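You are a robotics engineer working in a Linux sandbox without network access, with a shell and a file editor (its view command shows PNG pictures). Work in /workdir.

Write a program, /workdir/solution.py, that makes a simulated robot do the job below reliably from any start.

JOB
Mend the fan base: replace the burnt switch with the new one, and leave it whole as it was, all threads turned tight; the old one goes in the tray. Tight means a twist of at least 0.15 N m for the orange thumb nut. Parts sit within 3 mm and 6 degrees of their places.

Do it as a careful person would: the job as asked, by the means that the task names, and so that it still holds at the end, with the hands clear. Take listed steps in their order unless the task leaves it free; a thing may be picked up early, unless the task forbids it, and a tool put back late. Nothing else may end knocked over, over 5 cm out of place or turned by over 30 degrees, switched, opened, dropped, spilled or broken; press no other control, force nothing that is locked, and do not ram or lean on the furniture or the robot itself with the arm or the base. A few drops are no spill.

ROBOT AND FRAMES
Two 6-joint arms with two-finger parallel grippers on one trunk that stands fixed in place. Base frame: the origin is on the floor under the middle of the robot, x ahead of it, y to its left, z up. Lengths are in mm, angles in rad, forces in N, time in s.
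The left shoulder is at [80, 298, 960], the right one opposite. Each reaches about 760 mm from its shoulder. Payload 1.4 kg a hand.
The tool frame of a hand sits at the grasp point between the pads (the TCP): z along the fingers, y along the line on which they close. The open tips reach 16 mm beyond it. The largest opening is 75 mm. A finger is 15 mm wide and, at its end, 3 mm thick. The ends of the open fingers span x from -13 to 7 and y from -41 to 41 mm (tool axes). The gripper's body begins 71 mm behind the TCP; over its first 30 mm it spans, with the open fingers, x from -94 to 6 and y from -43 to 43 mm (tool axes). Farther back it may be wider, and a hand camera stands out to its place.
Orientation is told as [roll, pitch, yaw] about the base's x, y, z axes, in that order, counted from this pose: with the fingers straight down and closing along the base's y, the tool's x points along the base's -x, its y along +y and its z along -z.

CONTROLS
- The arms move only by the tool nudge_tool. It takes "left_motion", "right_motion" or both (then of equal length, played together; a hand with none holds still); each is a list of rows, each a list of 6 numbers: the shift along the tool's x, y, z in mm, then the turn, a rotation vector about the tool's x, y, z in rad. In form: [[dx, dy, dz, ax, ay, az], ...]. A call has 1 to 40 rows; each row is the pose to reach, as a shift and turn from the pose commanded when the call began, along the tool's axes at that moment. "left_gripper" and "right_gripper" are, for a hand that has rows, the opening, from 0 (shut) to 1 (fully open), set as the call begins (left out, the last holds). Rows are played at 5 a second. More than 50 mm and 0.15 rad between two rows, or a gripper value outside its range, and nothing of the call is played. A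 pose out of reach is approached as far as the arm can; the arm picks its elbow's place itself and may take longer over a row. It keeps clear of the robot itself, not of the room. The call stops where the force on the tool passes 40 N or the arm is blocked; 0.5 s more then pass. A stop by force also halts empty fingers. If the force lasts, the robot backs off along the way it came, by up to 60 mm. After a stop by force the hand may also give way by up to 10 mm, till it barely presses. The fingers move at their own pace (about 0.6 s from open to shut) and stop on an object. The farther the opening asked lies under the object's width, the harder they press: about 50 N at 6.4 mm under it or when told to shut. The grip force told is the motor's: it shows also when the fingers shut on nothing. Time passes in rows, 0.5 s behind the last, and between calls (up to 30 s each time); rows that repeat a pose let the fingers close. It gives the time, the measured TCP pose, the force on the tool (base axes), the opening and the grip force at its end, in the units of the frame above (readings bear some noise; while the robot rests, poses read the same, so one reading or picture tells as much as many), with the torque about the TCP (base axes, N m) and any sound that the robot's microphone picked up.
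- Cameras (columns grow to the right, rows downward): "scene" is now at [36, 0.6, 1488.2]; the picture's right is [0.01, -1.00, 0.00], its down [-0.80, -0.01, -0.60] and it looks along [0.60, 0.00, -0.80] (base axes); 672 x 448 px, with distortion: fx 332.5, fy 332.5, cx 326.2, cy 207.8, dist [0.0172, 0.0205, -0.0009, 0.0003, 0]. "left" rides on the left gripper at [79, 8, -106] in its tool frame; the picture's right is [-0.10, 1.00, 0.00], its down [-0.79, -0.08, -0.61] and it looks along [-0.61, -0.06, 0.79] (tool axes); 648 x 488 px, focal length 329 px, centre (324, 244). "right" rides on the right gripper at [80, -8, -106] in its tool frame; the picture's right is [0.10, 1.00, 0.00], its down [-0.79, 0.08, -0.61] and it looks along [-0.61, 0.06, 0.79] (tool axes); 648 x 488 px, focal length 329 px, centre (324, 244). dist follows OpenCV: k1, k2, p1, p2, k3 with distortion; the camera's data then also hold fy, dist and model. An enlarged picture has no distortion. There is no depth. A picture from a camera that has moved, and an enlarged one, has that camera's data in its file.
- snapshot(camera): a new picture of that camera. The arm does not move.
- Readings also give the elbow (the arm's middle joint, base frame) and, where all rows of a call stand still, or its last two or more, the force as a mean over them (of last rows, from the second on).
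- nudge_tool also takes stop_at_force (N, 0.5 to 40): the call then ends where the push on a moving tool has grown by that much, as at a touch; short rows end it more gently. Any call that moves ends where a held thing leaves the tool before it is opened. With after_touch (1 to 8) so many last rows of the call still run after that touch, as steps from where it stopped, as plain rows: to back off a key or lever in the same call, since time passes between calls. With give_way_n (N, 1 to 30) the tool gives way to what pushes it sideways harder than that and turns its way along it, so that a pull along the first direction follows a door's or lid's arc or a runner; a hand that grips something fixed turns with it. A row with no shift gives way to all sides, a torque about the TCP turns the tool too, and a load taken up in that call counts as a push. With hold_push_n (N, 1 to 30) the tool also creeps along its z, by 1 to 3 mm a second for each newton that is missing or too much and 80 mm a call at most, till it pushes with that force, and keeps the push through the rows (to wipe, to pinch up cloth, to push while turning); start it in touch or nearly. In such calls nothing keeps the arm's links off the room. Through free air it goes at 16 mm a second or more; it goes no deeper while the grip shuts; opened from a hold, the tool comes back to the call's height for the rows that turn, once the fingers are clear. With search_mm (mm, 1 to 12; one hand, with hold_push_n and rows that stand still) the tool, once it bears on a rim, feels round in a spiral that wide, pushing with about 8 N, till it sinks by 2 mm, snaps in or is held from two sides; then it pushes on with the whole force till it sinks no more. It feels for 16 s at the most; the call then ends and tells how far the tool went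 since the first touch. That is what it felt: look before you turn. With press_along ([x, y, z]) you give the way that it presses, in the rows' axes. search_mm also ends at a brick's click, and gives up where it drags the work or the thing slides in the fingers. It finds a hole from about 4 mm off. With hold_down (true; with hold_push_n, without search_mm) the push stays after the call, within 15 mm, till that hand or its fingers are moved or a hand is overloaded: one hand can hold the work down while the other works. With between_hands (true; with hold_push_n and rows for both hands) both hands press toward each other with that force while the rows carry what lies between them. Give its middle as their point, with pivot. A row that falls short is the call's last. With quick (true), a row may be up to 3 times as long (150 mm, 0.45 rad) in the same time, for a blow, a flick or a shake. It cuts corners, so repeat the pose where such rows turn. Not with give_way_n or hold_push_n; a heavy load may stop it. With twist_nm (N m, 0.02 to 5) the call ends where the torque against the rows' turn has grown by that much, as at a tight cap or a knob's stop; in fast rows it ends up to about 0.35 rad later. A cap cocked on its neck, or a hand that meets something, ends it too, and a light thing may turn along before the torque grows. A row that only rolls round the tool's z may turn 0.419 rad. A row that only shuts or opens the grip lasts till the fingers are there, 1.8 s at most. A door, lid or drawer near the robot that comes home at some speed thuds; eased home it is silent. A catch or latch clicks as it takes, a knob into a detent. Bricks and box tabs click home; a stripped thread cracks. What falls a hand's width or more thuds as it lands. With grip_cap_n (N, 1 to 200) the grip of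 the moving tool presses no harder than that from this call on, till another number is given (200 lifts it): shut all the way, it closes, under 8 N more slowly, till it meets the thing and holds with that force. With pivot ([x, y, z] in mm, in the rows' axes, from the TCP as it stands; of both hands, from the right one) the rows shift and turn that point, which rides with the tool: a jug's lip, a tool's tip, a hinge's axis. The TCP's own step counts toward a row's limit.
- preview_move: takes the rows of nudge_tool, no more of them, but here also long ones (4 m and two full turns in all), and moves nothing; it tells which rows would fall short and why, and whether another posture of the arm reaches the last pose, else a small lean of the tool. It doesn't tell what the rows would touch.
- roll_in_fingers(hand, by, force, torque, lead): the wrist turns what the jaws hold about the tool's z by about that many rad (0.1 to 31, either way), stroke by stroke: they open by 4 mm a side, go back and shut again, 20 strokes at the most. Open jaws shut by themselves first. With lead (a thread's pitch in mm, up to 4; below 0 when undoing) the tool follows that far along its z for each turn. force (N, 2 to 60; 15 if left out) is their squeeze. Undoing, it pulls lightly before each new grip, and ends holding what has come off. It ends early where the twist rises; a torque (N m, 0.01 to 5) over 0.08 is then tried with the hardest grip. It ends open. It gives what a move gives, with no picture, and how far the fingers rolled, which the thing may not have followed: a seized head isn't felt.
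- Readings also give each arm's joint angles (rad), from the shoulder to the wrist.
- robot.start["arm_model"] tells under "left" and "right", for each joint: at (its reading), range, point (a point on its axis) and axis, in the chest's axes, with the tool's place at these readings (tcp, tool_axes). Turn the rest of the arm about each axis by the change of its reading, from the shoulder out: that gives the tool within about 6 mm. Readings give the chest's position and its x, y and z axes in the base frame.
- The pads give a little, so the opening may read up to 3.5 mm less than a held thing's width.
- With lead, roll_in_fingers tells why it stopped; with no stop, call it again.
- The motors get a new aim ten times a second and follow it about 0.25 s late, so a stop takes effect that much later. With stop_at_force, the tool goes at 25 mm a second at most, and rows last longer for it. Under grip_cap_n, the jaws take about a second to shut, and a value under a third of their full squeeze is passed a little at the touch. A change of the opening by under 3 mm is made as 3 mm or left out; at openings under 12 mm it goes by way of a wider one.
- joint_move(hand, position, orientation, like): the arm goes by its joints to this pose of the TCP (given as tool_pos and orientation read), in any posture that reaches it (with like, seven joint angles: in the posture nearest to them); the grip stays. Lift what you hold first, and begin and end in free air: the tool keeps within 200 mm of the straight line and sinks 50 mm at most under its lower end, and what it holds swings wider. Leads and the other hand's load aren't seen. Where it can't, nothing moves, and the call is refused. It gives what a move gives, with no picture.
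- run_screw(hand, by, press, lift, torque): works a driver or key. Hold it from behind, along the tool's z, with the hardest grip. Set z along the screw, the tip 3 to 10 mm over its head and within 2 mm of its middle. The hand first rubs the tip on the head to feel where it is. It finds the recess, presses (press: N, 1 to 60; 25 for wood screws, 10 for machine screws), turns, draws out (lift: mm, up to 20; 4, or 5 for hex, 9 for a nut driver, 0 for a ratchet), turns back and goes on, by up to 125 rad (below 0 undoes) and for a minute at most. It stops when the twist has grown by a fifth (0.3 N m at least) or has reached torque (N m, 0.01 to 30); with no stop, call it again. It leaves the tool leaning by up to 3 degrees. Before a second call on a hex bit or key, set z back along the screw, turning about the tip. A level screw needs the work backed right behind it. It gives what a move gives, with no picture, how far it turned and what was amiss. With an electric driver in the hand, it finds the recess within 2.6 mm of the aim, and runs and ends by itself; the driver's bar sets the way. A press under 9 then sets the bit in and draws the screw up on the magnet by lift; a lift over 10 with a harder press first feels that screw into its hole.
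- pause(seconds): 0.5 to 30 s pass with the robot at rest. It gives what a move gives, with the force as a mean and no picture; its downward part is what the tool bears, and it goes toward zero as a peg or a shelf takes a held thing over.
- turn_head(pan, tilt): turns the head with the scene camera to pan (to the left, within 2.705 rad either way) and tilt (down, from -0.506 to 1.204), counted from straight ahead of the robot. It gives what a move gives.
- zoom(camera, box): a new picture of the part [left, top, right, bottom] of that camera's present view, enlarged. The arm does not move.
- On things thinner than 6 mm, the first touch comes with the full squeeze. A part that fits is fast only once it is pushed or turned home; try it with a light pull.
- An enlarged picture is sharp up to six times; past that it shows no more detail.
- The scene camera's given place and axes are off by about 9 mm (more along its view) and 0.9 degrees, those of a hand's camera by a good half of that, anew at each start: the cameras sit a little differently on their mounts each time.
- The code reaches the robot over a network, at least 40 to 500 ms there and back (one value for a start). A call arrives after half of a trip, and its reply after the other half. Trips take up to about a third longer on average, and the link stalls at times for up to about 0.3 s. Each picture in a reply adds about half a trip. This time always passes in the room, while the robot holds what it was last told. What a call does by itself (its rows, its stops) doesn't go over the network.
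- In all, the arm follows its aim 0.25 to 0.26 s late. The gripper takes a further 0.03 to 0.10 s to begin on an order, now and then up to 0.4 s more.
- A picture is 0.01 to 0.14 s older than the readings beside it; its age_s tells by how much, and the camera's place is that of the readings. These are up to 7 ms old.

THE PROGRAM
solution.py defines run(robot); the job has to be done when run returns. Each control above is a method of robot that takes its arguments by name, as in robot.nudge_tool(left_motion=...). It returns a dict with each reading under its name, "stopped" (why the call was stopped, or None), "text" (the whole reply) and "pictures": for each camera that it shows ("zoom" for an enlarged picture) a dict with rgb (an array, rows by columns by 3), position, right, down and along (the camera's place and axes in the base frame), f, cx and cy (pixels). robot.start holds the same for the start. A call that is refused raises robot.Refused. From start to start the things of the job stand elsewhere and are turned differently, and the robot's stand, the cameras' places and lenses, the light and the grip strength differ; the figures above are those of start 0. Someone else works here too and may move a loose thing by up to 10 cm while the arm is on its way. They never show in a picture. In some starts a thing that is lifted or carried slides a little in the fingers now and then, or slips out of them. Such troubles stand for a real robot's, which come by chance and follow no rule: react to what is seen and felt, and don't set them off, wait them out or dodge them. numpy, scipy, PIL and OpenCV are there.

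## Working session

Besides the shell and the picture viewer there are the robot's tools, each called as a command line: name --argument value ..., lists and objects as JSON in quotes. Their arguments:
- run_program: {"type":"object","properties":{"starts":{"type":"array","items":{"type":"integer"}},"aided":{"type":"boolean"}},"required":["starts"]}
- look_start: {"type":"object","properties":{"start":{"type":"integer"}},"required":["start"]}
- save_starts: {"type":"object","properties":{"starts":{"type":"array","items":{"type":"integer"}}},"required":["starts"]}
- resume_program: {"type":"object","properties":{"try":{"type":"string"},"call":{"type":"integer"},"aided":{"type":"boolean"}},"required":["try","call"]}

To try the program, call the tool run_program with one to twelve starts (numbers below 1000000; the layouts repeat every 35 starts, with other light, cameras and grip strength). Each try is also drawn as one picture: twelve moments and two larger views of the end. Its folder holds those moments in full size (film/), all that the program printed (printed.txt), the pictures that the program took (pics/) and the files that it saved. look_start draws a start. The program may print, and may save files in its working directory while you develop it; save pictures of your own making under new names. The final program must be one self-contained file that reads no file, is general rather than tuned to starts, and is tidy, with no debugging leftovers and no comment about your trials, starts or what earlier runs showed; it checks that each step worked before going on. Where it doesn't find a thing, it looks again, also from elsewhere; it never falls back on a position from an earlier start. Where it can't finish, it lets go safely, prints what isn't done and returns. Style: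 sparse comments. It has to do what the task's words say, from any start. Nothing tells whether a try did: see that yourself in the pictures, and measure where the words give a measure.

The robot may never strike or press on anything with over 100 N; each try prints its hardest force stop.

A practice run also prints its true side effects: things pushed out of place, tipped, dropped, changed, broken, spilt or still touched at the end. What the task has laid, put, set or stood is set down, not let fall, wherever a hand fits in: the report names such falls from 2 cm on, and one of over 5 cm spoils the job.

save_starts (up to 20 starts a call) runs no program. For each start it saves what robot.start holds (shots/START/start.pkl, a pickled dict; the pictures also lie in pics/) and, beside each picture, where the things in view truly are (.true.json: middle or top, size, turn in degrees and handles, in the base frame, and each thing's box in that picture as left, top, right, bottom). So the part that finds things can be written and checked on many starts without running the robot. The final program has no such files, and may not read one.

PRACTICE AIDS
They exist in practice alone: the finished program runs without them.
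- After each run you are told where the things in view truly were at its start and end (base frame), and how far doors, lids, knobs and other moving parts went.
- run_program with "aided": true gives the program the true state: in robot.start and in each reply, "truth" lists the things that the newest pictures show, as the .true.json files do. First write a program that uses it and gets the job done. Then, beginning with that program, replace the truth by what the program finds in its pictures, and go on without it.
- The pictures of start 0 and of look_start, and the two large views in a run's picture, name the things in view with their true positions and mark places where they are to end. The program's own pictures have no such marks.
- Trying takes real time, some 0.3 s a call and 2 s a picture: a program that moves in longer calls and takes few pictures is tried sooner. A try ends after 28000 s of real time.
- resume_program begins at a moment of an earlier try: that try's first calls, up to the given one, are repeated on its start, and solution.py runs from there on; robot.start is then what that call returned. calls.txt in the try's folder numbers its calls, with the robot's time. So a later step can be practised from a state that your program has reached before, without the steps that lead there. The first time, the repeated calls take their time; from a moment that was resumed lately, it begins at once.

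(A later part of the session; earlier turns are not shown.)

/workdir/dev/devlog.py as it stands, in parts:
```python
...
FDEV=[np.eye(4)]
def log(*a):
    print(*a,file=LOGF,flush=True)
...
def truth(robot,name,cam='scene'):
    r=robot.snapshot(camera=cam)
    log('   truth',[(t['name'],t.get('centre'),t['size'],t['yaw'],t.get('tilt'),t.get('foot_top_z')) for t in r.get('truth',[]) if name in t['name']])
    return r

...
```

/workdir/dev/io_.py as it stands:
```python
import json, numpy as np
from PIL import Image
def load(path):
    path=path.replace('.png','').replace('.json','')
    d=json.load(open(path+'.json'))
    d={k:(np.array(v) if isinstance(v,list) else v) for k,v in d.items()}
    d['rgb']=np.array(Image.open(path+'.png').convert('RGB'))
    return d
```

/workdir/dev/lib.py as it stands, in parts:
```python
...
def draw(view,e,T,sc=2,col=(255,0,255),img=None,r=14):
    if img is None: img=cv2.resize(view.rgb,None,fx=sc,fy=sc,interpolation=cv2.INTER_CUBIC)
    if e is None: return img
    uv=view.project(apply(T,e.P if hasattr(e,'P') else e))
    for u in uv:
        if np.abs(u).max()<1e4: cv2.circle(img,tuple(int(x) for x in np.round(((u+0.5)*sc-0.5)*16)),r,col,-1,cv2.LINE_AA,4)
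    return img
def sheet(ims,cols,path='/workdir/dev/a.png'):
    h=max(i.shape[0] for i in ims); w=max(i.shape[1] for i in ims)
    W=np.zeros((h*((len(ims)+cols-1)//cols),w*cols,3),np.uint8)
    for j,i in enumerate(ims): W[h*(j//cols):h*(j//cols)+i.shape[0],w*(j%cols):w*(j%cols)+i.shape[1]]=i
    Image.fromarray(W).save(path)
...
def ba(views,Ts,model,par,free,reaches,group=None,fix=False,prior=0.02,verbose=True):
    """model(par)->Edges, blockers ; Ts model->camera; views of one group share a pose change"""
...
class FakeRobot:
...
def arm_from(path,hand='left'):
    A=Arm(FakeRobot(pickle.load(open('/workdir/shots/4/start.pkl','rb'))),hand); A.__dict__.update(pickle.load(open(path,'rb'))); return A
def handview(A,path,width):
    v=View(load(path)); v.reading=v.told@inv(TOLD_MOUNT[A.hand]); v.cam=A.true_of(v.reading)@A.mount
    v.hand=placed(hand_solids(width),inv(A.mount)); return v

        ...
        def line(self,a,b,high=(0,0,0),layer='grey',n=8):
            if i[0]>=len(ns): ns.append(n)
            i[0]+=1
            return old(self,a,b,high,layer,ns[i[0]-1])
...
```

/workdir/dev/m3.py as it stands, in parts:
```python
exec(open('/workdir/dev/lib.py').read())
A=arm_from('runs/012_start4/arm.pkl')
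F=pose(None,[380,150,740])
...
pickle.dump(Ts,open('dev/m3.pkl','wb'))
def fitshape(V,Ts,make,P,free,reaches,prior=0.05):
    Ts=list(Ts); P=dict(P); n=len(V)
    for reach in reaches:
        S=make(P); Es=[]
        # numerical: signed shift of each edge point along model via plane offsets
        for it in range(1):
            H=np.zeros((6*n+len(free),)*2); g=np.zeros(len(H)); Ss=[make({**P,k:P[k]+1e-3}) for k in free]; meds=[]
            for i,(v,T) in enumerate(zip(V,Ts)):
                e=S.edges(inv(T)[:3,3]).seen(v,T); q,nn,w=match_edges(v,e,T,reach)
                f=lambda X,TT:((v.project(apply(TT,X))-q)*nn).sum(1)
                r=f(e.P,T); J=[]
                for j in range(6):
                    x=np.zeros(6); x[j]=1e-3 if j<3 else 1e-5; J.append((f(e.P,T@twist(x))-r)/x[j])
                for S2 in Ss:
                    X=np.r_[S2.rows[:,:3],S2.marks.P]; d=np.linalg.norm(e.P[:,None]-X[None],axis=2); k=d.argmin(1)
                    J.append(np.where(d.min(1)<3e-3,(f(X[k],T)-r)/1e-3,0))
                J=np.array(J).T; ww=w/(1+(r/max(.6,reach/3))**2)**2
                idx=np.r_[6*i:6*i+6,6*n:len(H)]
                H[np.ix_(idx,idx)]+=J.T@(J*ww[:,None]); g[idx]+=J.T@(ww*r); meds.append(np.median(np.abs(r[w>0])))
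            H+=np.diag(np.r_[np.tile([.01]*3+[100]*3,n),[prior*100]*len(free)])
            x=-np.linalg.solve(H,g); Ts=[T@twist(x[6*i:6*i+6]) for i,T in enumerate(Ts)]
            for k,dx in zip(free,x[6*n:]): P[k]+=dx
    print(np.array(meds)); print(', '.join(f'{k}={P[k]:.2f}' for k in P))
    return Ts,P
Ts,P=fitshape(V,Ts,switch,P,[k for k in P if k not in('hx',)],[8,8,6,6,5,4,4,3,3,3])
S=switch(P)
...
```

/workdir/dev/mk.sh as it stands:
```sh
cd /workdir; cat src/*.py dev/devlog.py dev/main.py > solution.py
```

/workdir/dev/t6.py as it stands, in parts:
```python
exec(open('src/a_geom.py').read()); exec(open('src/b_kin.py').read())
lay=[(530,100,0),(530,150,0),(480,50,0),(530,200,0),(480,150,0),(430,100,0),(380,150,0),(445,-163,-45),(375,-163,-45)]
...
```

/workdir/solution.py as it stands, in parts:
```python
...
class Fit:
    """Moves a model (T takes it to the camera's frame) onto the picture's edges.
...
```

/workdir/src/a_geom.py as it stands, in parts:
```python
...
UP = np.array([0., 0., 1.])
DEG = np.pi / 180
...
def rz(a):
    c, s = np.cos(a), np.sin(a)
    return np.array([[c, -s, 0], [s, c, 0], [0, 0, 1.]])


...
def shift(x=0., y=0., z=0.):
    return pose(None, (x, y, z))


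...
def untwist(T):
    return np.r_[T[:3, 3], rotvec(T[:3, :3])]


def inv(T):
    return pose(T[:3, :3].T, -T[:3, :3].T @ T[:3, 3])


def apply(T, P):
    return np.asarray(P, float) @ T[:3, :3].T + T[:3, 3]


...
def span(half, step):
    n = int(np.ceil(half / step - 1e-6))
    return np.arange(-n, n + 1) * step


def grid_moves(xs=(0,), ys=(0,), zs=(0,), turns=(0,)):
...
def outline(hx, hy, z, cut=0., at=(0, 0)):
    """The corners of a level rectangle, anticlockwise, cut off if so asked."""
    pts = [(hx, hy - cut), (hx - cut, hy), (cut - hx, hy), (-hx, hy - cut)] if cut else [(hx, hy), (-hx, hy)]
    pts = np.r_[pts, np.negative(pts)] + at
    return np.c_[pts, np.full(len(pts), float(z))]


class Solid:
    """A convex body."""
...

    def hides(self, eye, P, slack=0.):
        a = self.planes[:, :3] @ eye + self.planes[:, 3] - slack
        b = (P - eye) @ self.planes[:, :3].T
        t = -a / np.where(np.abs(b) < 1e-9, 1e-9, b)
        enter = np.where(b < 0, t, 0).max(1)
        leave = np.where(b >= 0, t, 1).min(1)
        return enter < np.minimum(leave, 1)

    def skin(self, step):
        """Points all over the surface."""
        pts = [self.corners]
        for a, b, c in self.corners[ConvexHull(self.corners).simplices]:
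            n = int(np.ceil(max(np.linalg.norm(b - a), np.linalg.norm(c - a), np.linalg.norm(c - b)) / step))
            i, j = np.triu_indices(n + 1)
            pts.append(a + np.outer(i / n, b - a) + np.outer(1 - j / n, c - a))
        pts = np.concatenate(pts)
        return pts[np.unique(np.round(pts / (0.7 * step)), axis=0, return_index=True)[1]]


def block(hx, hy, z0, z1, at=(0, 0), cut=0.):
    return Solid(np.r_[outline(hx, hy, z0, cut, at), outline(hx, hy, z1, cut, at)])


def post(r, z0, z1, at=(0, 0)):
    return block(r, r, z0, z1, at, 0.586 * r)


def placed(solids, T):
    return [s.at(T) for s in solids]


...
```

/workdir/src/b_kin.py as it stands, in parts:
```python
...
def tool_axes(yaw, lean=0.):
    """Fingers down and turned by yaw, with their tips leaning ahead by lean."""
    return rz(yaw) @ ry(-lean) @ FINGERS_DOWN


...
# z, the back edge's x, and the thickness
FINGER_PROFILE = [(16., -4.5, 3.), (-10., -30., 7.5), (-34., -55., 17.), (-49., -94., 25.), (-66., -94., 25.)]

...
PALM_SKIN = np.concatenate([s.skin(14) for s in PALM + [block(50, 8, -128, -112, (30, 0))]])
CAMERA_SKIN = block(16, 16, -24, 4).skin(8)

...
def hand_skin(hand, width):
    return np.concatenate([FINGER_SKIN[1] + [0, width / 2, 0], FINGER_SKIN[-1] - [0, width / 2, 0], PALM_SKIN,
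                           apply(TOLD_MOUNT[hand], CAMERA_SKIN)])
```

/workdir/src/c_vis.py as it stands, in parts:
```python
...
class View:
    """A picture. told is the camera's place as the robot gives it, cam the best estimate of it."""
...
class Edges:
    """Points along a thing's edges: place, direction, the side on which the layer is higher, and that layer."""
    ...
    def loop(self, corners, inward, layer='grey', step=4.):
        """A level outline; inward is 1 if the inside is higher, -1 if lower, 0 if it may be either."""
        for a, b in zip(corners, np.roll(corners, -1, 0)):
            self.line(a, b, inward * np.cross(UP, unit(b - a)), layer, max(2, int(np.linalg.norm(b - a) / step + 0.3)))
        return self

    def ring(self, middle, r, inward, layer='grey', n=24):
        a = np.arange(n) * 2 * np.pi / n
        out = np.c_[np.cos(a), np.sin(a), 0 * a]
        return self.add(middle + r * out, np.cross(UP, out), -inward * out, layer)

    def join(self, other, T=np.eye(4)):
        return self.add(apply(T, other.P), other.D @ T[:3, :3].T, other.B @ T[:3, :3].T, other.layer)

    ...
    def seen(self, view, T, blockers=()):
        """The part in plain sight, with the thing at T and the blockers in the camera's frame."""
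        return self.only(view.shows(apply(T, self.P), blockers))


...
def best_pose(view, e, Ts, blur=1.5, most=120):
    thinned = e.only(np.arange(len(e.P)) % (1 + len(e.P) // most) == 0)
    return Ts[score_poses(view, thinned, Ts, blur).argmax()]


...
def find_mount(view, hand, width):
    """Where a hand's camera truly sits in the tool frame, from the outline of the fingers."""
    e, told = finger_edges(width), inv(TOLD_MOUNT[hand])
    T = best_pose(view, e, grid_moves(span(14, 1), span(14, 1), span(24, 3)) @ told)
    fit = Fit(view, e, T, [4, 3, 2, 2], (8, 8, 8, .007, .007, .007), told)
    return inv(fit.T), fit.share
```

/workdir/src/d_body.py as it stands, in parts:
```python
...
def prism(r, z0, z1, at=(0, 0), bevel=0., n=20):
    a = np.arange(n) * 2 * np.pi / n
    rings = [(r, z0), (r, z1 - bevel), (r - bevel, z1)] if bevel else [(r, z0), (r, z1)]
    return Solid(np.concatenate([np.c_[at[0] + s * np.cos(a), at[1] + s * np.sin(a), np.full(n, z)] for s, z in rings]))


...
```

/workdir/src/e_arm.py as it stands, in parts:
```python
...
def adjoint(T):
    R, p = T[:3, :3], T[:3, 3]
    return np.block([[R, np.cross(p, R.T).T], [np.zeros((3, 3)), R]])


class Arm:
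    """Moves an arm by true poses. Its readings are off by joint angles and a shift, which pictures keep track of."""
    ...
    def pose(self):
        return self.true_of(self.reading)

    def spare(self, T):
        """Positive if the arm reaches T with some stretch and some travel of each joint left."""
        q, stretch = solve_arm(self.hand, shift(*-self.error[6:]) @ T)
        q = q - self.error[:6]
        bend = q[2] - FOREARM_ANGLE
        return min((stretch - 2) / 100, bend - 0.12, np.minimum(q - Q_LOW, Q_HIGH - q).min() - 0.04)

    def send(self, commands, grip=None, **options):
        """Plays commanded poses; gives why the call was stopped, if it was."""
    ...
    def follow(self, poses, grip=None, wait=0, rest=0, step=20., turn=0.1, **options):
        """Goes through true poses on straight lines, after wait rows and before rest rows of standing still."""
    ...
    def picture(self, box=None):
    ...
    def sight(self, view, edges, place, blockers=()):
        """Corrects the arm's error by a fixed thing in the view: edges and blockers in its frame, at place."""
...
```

View /workdir/dev/a.png

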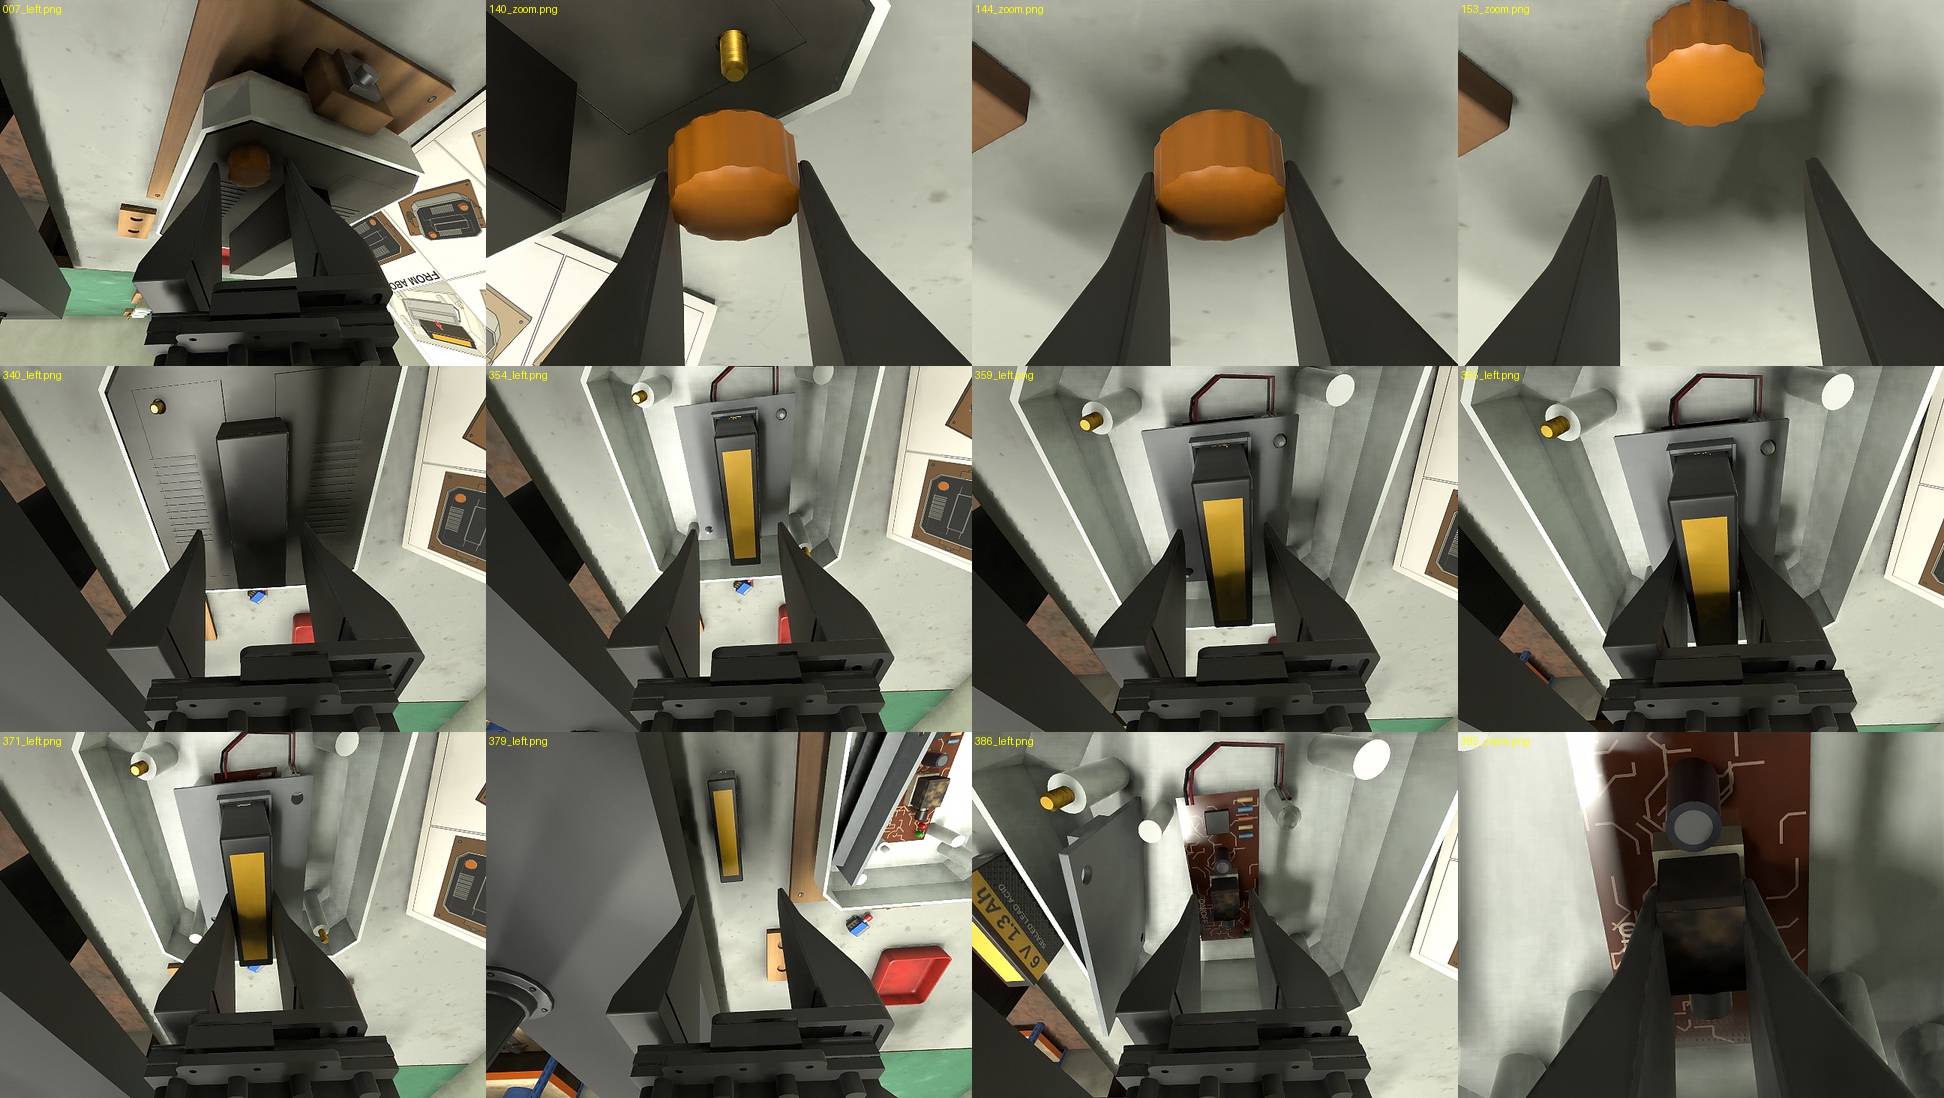

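```bash
cd /workdir && cat > dev/main.py <<'E'
BASE_EDGES=Edges().loop(outline(90,100,80,20),1,'pale').loop(outline(86.8,96.8,80,18.4),-1,'pale').loop(outline(105,135,12),1,'warm',8)
BLOCK=[block(86,96,20,79,cut=18),block(18.5,56,80,121),post(13,80,95,(-56,68)),post(13,80,95,(56,-68))]
def run(robot):
    F=pose(None,[530,100,740]); FDEV[0]=F
    A=Arm(robot,'left')
    A.mount,sh=find_mount(View(robot.start['pictures']['left']),'left',75); log(A.mount[:3,3],sh)
    look=lambda:A.sight(A.picture(),BASE_EDGES,F,BLOCK)
    A.follow([pose(tool_axes(0),[430,220,930])],rest=2,step=30); look()
    A.follow([pose(tool_axes(-60*DEG),[480,330,900])],rest=2,step=30,grip=34); look()
    skin=hand_skin('left',34)
    for yaw,lean in ((-60,0),(-60,40),(-60,50),(-60,58),(-60,0),(-90,-30),(-90,-40),(-90,-48)):
        R=tool_axes(yaw*DEG,lean*DEG); P=skin@R.T; low=-P[:,2].min()
        T=pose(R,[490,350 if lean>=0 else 400,740+low])
        log('lean',lean,'low',round(low,1),skin[P[:,2].argmin()],'spare',A.spare(T))
        if A.follow([shift(z=70)@A.pose,shift(z=70)@T,shift(z=14)@T],rest=2,step=25): continue
        look()
        A.follow([shift(z=10)@T],rest=1); f0=A.force[2]
        for z in np.arange(7,-32,-3):
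            A.send([shift(z=-3)@A.cmd]*2)
            if A.force[2]-f0>6: break
        Q=apply(A.pose,skin)
        log('touch',lean,'model low',Q[:,2].min()-740,'tips',Q[:20,2].min()-740,'lean now',np.degrees(np.arcsin(-A.pose[2,0])),A.force,A.torque)
        robot.snapshot(camera='scene'); look()
        Q=apply(A.pose,skin); log('after look',Q[:,2].min()-740)
    A.follow([shift(z=70)@A.pose])
E
sh dev/mk.sh
```

```text
(no output)
```

run_program --starts '[10]' --aided true

```text
start 10: the program ran to its end; ended at 92 s after 91 calls; force stops 0; side effects: none; picture: runs/015_start10/film.png
truly, at the start (base frame, mm): black base cover middle [530.0, 100.0, 838.0], turned -90.0 degrees; new switch middle [340.0, 9.0, 748.0], turned 88.0 degrees; orange thumb nut middle [474.0, 168.0, 828.0], turned -90.0 degrees; orange thumb nut middle [586.0, 32.0, 828.0], turned -90.0 degrees; scrap top [539.0, -139.0, 744.0], turned -134.0 degrees; switch block middle [420.0, -140.0, 745.0], turned -90.0 degrees; tray middle [539.0, -139.0, 754.0], turned -134.0 degrees
truly, at the end (base frame, mm): black base cover middle [530.0, 100.0, 838.0], turned -90.0 degrees; new switch middle [340.0, 9.0, 748.0], turned 88.0 degrees; orange thumb nut middle [474.0, 168.0, 828.0], turned -90.0 degrees; orange thumb nut middle [586.0, 32.0, 828.0], turned -90.0 degrees; scrap top [539.0, -139.0, 744.0], turned -134.0 degrees; switch block middle [420.0, -140.0, 745.0], turned -90.0 degrees; tray middle [539.0, -139.0, 754.0], turned -134.0 degrees
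```

```bash
cd /workdir; grep -a "^lean\|^touch\|^after\|sight\|reach\|stopped" runs/015*/log.txt | cut -c1-220
```

```text
  sight l 0.96 323 change [-1.   4.6  0.9] [-0.75  4.46 -1.57] at [-101.9  123.7  192.2]
  sight l 0.99 79 change [-1.3 -1.8  0.1] [-0.16  0.33  0.06] at [-53.  226.3 159. ]
lean 0 low 16.0 [-4.5 17.  16. ] spare 0.7850352339501567
  sight l 0.61 11 change [2.3 0.1 0.3] [ 0.02 -0.16  0.02] at [-39.4 249.   30.4]
touch 0 model low -2.874978895309596 tips 17.93670633855311 lean now 0.031112194194434024 [-2.4 -1.6  8.3] [ 0.03 -0.13  0.01]
  sight l 0.86 12 change [2.8 0.1 0.2] [ 0.03 -0.18  0.03] at [-38.  248.8  13.7]
after look -2.6485824791321875
lean 40 low 16.4 [ 6.5 17.  16. ] spare 0.7884069593352774
  sight l 0.53 56 change [ 3.4 -0.3 -0.9] [ 0.04  0.15 -0.1 ] at [-37.6 249.4  30. ]
touch 40 model low -2.0034557863853024 tips 31.88830286332302 lean now 40.53600623611816 [-6.3  0.2 12.8] [ 0.1  -0.1   0.07]
  sight l 0.61 61 change [ 0.8 -0.6  1.8] [-0.   -0.12  0.09] at [-41.9 247.2  16.4]
after look -0.29341910419464057
lean 50 low 15.3 [ 6.5 17.  16. ] spare 0.6669964873141979
  sight l 0.57 106 change [ 0.1 -2.  -0.9] [-0.01  0.87 -0.03] at [-44.  247.7  28.2]
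touch 50 model low -0.506708401584774 tips 34.192685832732195 lean now 50.65455272083527 [-3.8  0.4  7.8] [ 0.03 -0.01  0.02]
  sight l 0.55 111 change [ 0.6 -0.8  1.5] [-0.04  0.03  0.  ] at [-43.  246.8  16.4]
after look 0.8437419393706023
lean 58 low 31.0 [ 108.25   -5.48 -114.79] spare 0.5162509005439808
  sight l 0.53 123 change [-0.  -1.3 -1.2] [ 0.1   0.1  -0.12] at [-41.7 250.5  45.3]
touch 58 model low -8.543249354603063 tips 40.34432702863171 lean now 57.1419414336746 [-1.6 -1.6  9.9] [1.19 0.82 0.12]
  sight l 0.64 155 change [1.  0.1 1.1] [ 0.19 -0.19 -0.1 ] at [-41.4 250.9  21.1]
after look -7.232482004443455
lean 0 low 16.0 [-4.5 17.  16. ] spare 0.8141435227408425
  sight l 0.64 9 change [-1.2 -0.1 -0.2] [-0.02  0.26 -0.07] at [-42.  247.2  31.1]
touch 0 model low 0.9829333088326848 tips 21.796215498793458 lean now 0.028627964217065295 [-2.4 -1.9  9.6] [ 0.03 -0.04 -0.02]
  sight l 1.0 7 change [-1.4  0.2 -0.5] [-0.02  0.3  -0.07] at [-42.8 248.9  16.8]
after look 1.2547643311958154
lean -30 low 16.1 [-4.5 17.  16. ] spare 0.5341250409566738
  sight l 0.0 0 change [6. 6. 3.] [-0. -0.  0.] at [-36.2 304.   34.9]
touch -30 model low 3.2735051276454215 tips 10.36842079448411 lean now -31.4293134599451 [-5.  -4.8 10. ] [-0.11 -0.12 -0.1 ]
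  sight l 0.0 0 change [6. 6. 3.] [-0. -0. -0.] at [-36.9 306.4  22.4]
after look 3.152392653533525
lean -40 low 22.9 [-94.  17. -49.] spare 0.6030684536814426
  sight l 0.0 0 change [6. 6. 3.] [-0. -0. -0.] at [-35.4 304.3  39. ]
touch -40 model low -1.9470603701792015 tips 8.428659441498553 lean now -39.74212078301462 [-3.5 -0.2  8. ] [-0.73 -0.09 -0.22]
  sight l 0.0 0 change [6. 6. 3.] [ 0. -0.  0.] at [-35.5 304.5  23.9]
after look -1.9447343373307149
lean -48 low 37.1 [-94.  17. -49.] spare 0.6509156732507733
  sight l 0.0 0 change [6. 6. 3.] [-0. -0. -0.] at [-36.5 304.4  54. ]
touch -48 model low -2.0272475042601172 tips 20.129607425445897 lean now -48.465336905008165 [-3.4 -0.2  9. ] [-0.91 -0.07 -0.23]
  sight l 0.0 0 change [6. 6. 3.] [-0.  0.  0.] at [-34.6 305.6  38.9]
after look -2.2220271304644257
```

```bash
cd /workdir
python3 - <<'E'
s=open('src/a_geom.py').read()
old=s[s.index("    def hides(self, eye, P, slack=0.):"):s.index("    def skin(self, step):")]
new='''    def entry(self, eye, rays, slack=0.):
        """After how many of its lengths each ray meets the body; infinite if it misses."""
        a = self.planes[:, :3] @ eye + self.planes[:, 3] - slack
        b = rays @ self.planes[:, :3].T
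        t = -a / np.where(np.abs(b) < 1e-9, 1e-9, b)
        enter = np.where(b < 0, t, 0).max(-1)
        return np.where(enter < np.where(b >= 0, t, np.inf).min(-1), enter, np.inf)

    def hides(self, eye, P, slack=0.):
        return self.entry(eye, P - eye, slack) < 1

'''
s=s.replace(old,new); open('src/a_geom.py','w').write(s)
s=open('src/b_kin.py').read()
s=s.replace("(-49., -94., 25.), (-66., -94., 25.)","(-49., -92., 25.), (-66., -94., 25.)").replace("CAMERA_SKIN = block(16, 16, -24, 4).skin(8)","CAMERA_SKIN = block(15, 15, -17, 4).skin(8)")
open('src/b_kin.py','w').write(s)
s=open('dev/m3.py').read()
open('dev/lib.py','a').write('\n'+s[s.index('def fitshape'):s.index('Ts,P=fitshape')])
E
cat > dev/m4.py <<'E'
exec(open('/workdir/dev/lib.py').read())
for l in (54,58): print(l,-(hand_skin('left',34)@tool_axes(0,l*DEG).T)[:,2].min())
A=arm_from('runs/012_start4/arm.pkl'); F=pose(None,[380,150,740])
def inner(p):
    e=Edges().loop(outline(90,100,80,20),1,'pale').loop(outline(86.8,96.8,80,18.4),-1,'pale').loop(outline(105,135,12),1,'warm',8)
    for sx in (1,-1):
        for sy in (1,-1): e.ring(np.array([sx*56,sy*68,76]),6,1,'pale',16)
    return e
walls=[Solid(np.r_[[a,b,c,d],np.array([a,b,c,d])-[0,0,60]]) for a,b,c,d in zip(outline(90,100,80,20),np.roll(outline(90,100,80,20),1,0),outline(86.8,96.8,80,18.4),np.roll(outline(86.8,96.8,80,18.4),1,0))]+[block(90,100,20,24,cut=20)]
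def sock(p):
    e=Edges().loop(outline(p['ox'],p['oy'],p['z'],0,(p['x0'],p['y0'])),1,'grey',1.5).loop(outline(p['ix'],p['iy'],p['z'],0,(p['x0'],p['y0'])),0,'grey',1.5)
    e.ring(np.array([p['cx'],p['cy'],p['cz']]),p['cr'],1,'grey',20)
    return e.join(inner(p)),walls+[prism(4.4,30,46,(0,18))]
V=[];Ts=[];grp=[]
for g,(a,b) in enumerate(((444,445),(448,449),(453,454),(457,458))):
    v=handview(A,f'runs/012_start4/pics/{a}_left',75); z=handview(A,f'runs/012_start4/pics/{b}_zoom',75)
    T=inv(v.cam)@F; e=inner(0).seen(v,T,placed(walls,T))
    T=best_pose(v,e,T@grid_moves(span(6,1.5),span(6,1.5),span(3,3)),2); f=Fit(v,e,T,[6,4,2,2],(5,5,5,.03,.03,.03)); print(f.share,f.count)
    V+=[v,z]; Ts+=[f.T,f.T]; grp+=[g,g]
P=dict(ox=8,oy=12,z=39,x0=0,y0=-4,ix=5.6,iy=9.6,cx=0,cy=18,cz=47,cr=3)
Ts,P=ba(V,Ts,sock,P,list(P),[6,5,4,3,2,2],grp)
ims=[draw(v,sock(P)[0],T,1,r=20) for v,T in zip(V,Ts)]
sheet([ims[i] for i in (0,1,3,4,5,7)],3)
E
python3 dev/m4.py
```

```text
54 18.82977198217414
58 29.211356923112753
0.7705627705627706 178
0.75 195
0.8983957219251337 168
0.8320610687022901 218
med res [0.09 0.22 0.1  0.19 0.11 0.17 0.1  0.11]
ox=9.05(0.01), oy=12.55(0.01), z=38.95(0.09), x0=0.00(0.02), y0=-4.02(0.02), ix=4.30(0.01), iy=8.75(0.01), cx=0.01(0.03), cy=18.98(0.03), cz=50.06(0.09), cr=3.39(0.01)
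```

View /workdir/dev/a.png

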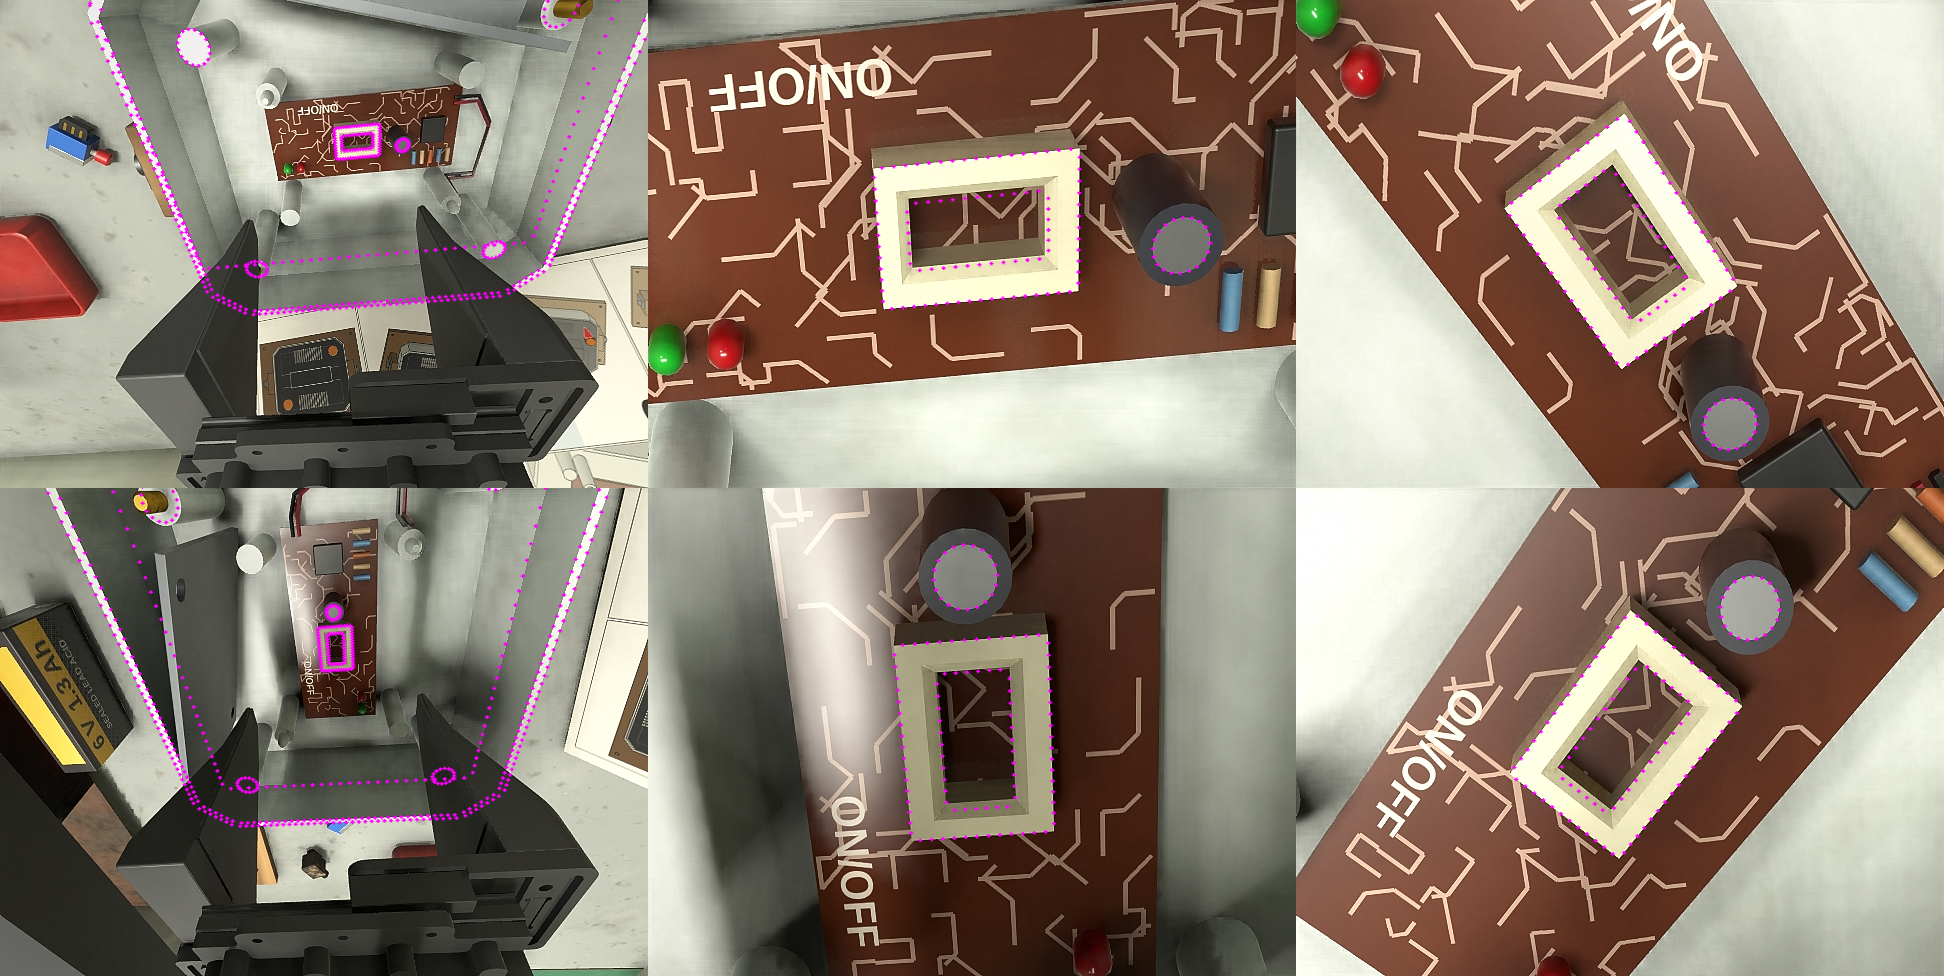

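```bash
cd /workdir && sed -i 's/CAMERA_SKIN = block(15, 15, -17, 4).skin(8)/CAMERA_SKIN = block(15, 11, -17, 1).skin(8)/' src/b_kin.py && cat > dev/m5.py <<'E'
exec(open('/workdir/dev/lib.py').read())
for l in (54,58): print(l,-(hand_skin('left',34)@tool_axes(0,l*DEG).T)[:,2].min())
E0=Edges().loop(outline(90,100,80,20),1,'pale').loop(outline(86.8,96.8,80,18.4),-1,'pale').loop(outline(105,135,12),1,'warm',8)
BL=[block(86,96,20,79,cut=18),block(18.5,56,80,121),post(13,80,95,(-56,68)),post(13,80,95,(56,-68))]
ims=[];V=[];Ts=[];V2=[];Ts2=[]
for d in sorted(glob.glob('runs/013_start*')):
    tr={t['name']:t for t in json.load(open(d+'/truth.json'))}
    v=View(load(sorted(glob.glob(d+'/pics/*_scene.png'))[-1]))
    W=lambda t,o=90:pose(rz((t['yaw']+o)*DEG),t['centre'][:2]+[740])
    F=W(tr['black base cover']); T=inv(v.cam)@F; e=E0.seen(v,T,placed(BL,T))
    T=best_pose(v,e,T@grid_moves(span(30,2),span(30,2),span(0,6),span(.04,.02)),1)
    C=inv(v.told)@F; J=adjoint(inv(C)); sp=J@np.diag(np.square([6,6,9,.012,.012,.012]))@J.T
    f=Fit(v,e,T,[2,1.5,1.5],sp,C); v.cam=F@inv(f.T); print(d,round(f.share,2),untwist(inv(v.told)@v.cam))
    if 'leaflet' in tr: V.append(v); Ts.append(inv(v.cam)@W(tr['leaflet']))
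    if 'tray' in tr: V2.append(v); Ts2.append(inv(v.cam)@W(tr['tray'],0))
def leaf(p):
    a,b,c,d=[p['x0'],p['w'],p['z0']],[p['x0'],-p['w'],p['z0']],[p['x1'],-p['w'],p['z1']],[p['x1'],p['w'],p['z1']]
    return Edges().line(a,b,UP,'grey',30).line(b,c,(0,1,0),'grey',20).line(c,d,-UP,'grey',30).line(d,a,(0,-1,0),'grey',20),[]
P=dict(x0=-96,w=210,z0=2,x1=0,z1=265)
Ts,P=ba(V,Ts,leaf,P,list(P),[14,10,6,4,3,2],None,True)
def tray(p): return Edges().loop(outline(p['hx'],p['hy'],p['z'],8),1,'red'),[]
Q=dict(hx=60,hy=45,z=28)
Ts2,Q=ba(V2,Ts2,tray,Q,['hx','hy'],[3,2,2],None,True)
for v,T in zip(V,Ts):
    im=draw(v,leaf(P)[0],T,1)
    im=draw(v,np.r_[outline(96,210,0)],T,1,(255,255,0),im,40)
    if v in V2: im=draw(v,tray(Q)[0],Ts2[V2.index(v)],1,(0,255,255),im,10)
    ims.append(im[:350,130:570])
sheet(ims,4)
E
python3 dev/m5.py
```

```text
54 14.843897125358689
58 25.24421683073068
runs/013_start0 0.7 [ 5.16 -2.02 12.33  0.    0.02 -0.  ]
runs/013_start10 0.67 [ 2.78  0.95  5.06 -0.    0.01  0.  ]
runs/013_start11 0.83 [-0.44  7.28  7.51 -0.01 -0.    0.01]
runs/013_start15 0.88 [ 2.4  -0.64 -4.2   0.    0.    0.  ]
runs/013_start16 0.8 [ 3.13  3.58  0.59 -0.    0.01  0.  ]
runs/013_start17 0.81 [ 0.15 -2.59  3.02  0.   -0.01  0.  ]
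runs/013_start18 0.78 [ 2.35  0.27 -7.28  0.01 -0.    0.01]
runs/013_start21 0.71 [-0.59 -3.14  0.49  0.   -0.01 -0.  ]
runs/013_start26 0.76 [-1.3   1.4   8.85 -0.01 -0.    0.01]
runs/013_start3 0.8 [ 2.81 -2.76 10.85  0.01  0.01 -0.01]
runs/013_start5 0.58 [ 0.81  1.4  -7.97 -0.    0.01 -0.  ]
runs/013_start7 0.8 [ 5.14 -4.95 11.33  0.01  0.02  0.01]
med res [0.24 0.27 0.68 0.23 0.2 ]
x0=-95.06(0.57), w=210.28(0.17), z0=4.79(0.74), x1=42.56(0.73), z1=243.97(0.52)
med res [0.16 0.43 0.66 0.37 0.15 0.39 0.91 0.1  0.37 0.16 0.17]
hx=60.46(0.09), hy=45.73(0.08)
```

View /workdir/dev/a.png

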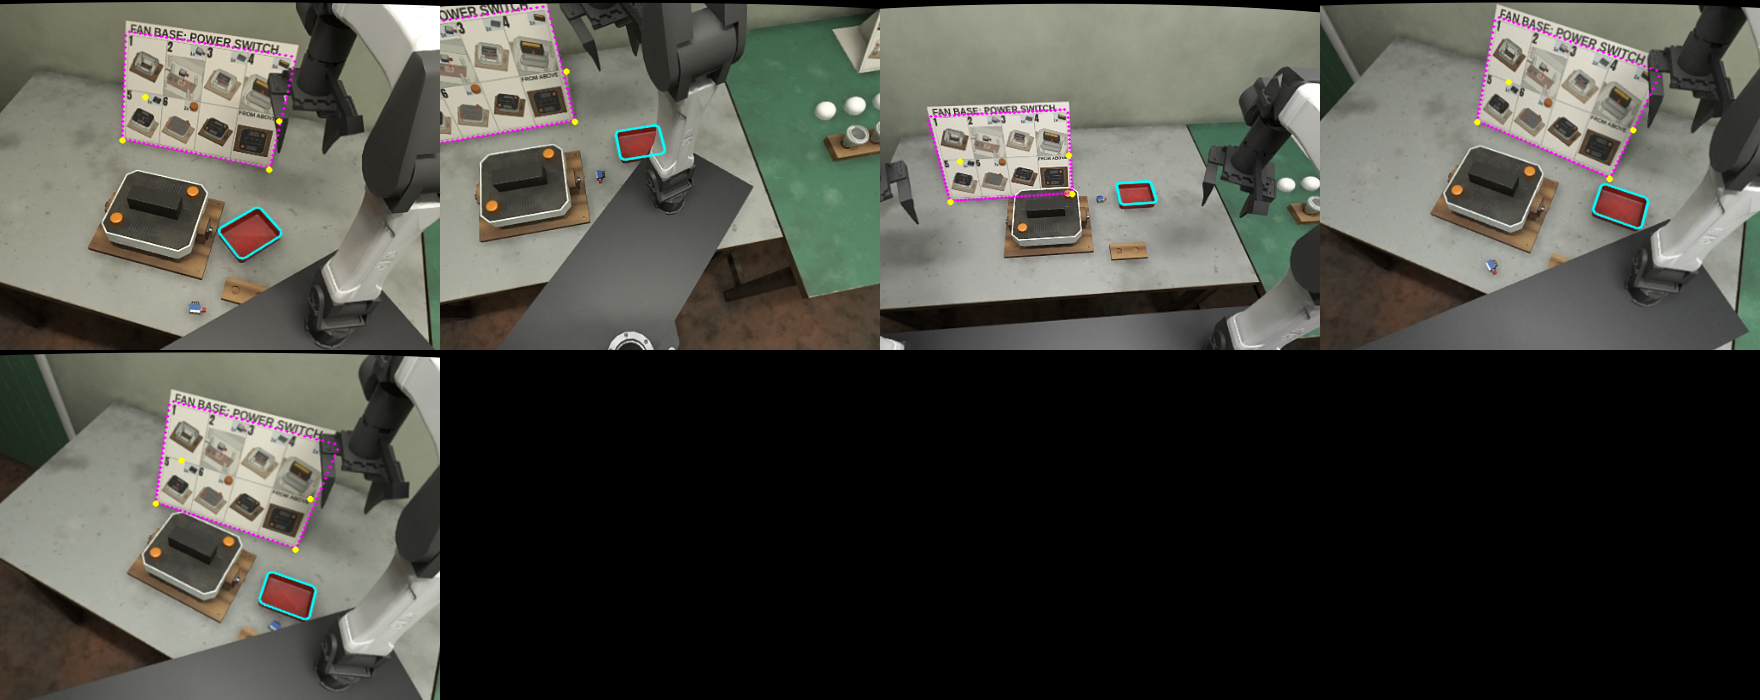

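```bash
cd /workdir && cat > dev/m6.py <<'E'
exec(open('/workdir/dev/lib.py').read())
S={k:[] for k in ('nut','board','tray','table','cover','blue')}
for i in range(35):
  for cam in ('scene','left','right'):
    p=f'shots/{i}/pics/000_{cam}'; th=json.load(open(p+'.true.json')); im=load(p)['rgb'].astype(float)
    for t in th['things']:
        bx=t.get('box') or t.get('box_in_picture')
        if bx is None: continue
        l,tp,r,b=[int(x) for x in bx]; c=im[max(tp,0):b+1,max(l,0):r+1].reshape(-1,3)
        if len(c)<20: continue
        R,G,B=c.T
        if 'nut' in t['name']: k=(R-B)/(R+B+15)>.3; key='nut'
        elif t['name']=='tray': k=(R-G)/(R+G+15)>.25; key='tray'
        elif 'block' in t['name']: k=((R-B)/(R+B+15)>.2)&((R-G)/(R+G+15)<.3); key='board'
        elif 'new' in t['name']: k=(B-R)/(R+B+15)>.15; key='blue'
        else: continue
        if k.sum()>12: S[key].append(np.median(c[k],0))
for k,v in S.items():
    if v:
        R,G,B=np.array(v).T; pc=lambda x:np.percentile(x,[0,5,50,95,100])
        print(k,len(v),'R',pc(R),'warm',pc((R-B)/(R+B+15)),'red',pc((R-G)/(R+G+15)),'g-b',pc((G-B)/(G+B+15)))
print(th['things'][0])
E
python3 dev/m6.py
```

```text
nut 155 R [ 44.   107.15 169.5  234.5  250.  ] warm [0.35 0.46 0.56 0.66 0.69] red [0.13 0.15 0.19 0.24 0.27] g-b [0.18 0.3  0.42 0.51 0.54]
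board 94 R [ 46.5  109.65 157.5  200.7  251.  ] warm [0.24 0.25 0.29 0.34 0.36] red [0.09 0.09 0.11 0.14 0.16] g-b [0.15 0.15 0.18 0.21 0.23]
tray 91 R [ 61.5  86.  138.  179.5 217. ] warm [0.34 0.38 0.46 0.52 0.56] red [0.3  0.34 0.41 0.46 0.5 ] g-b [0.03 0.03 0.06 0.1  0.12]
blue 80 R [ 33.    43.38  68.75 117.05 136.  ] warm [-0.46 -0.45 -0.36 -0.27 -0.22] red [-0.26 -0.24 -0.16 -0.11 -0.08] g-b [-0.27 -0.24 -0.19 -0.16 -0.14]
{'name': 'black base cover', 'centre': [530.0, 200.0, 838.0], 'size': [191.0, 171.0, 45.0], 'yaw': -90.0, 'tilt': 0, 'foot_top_z': [816.0, 861.0]}
```

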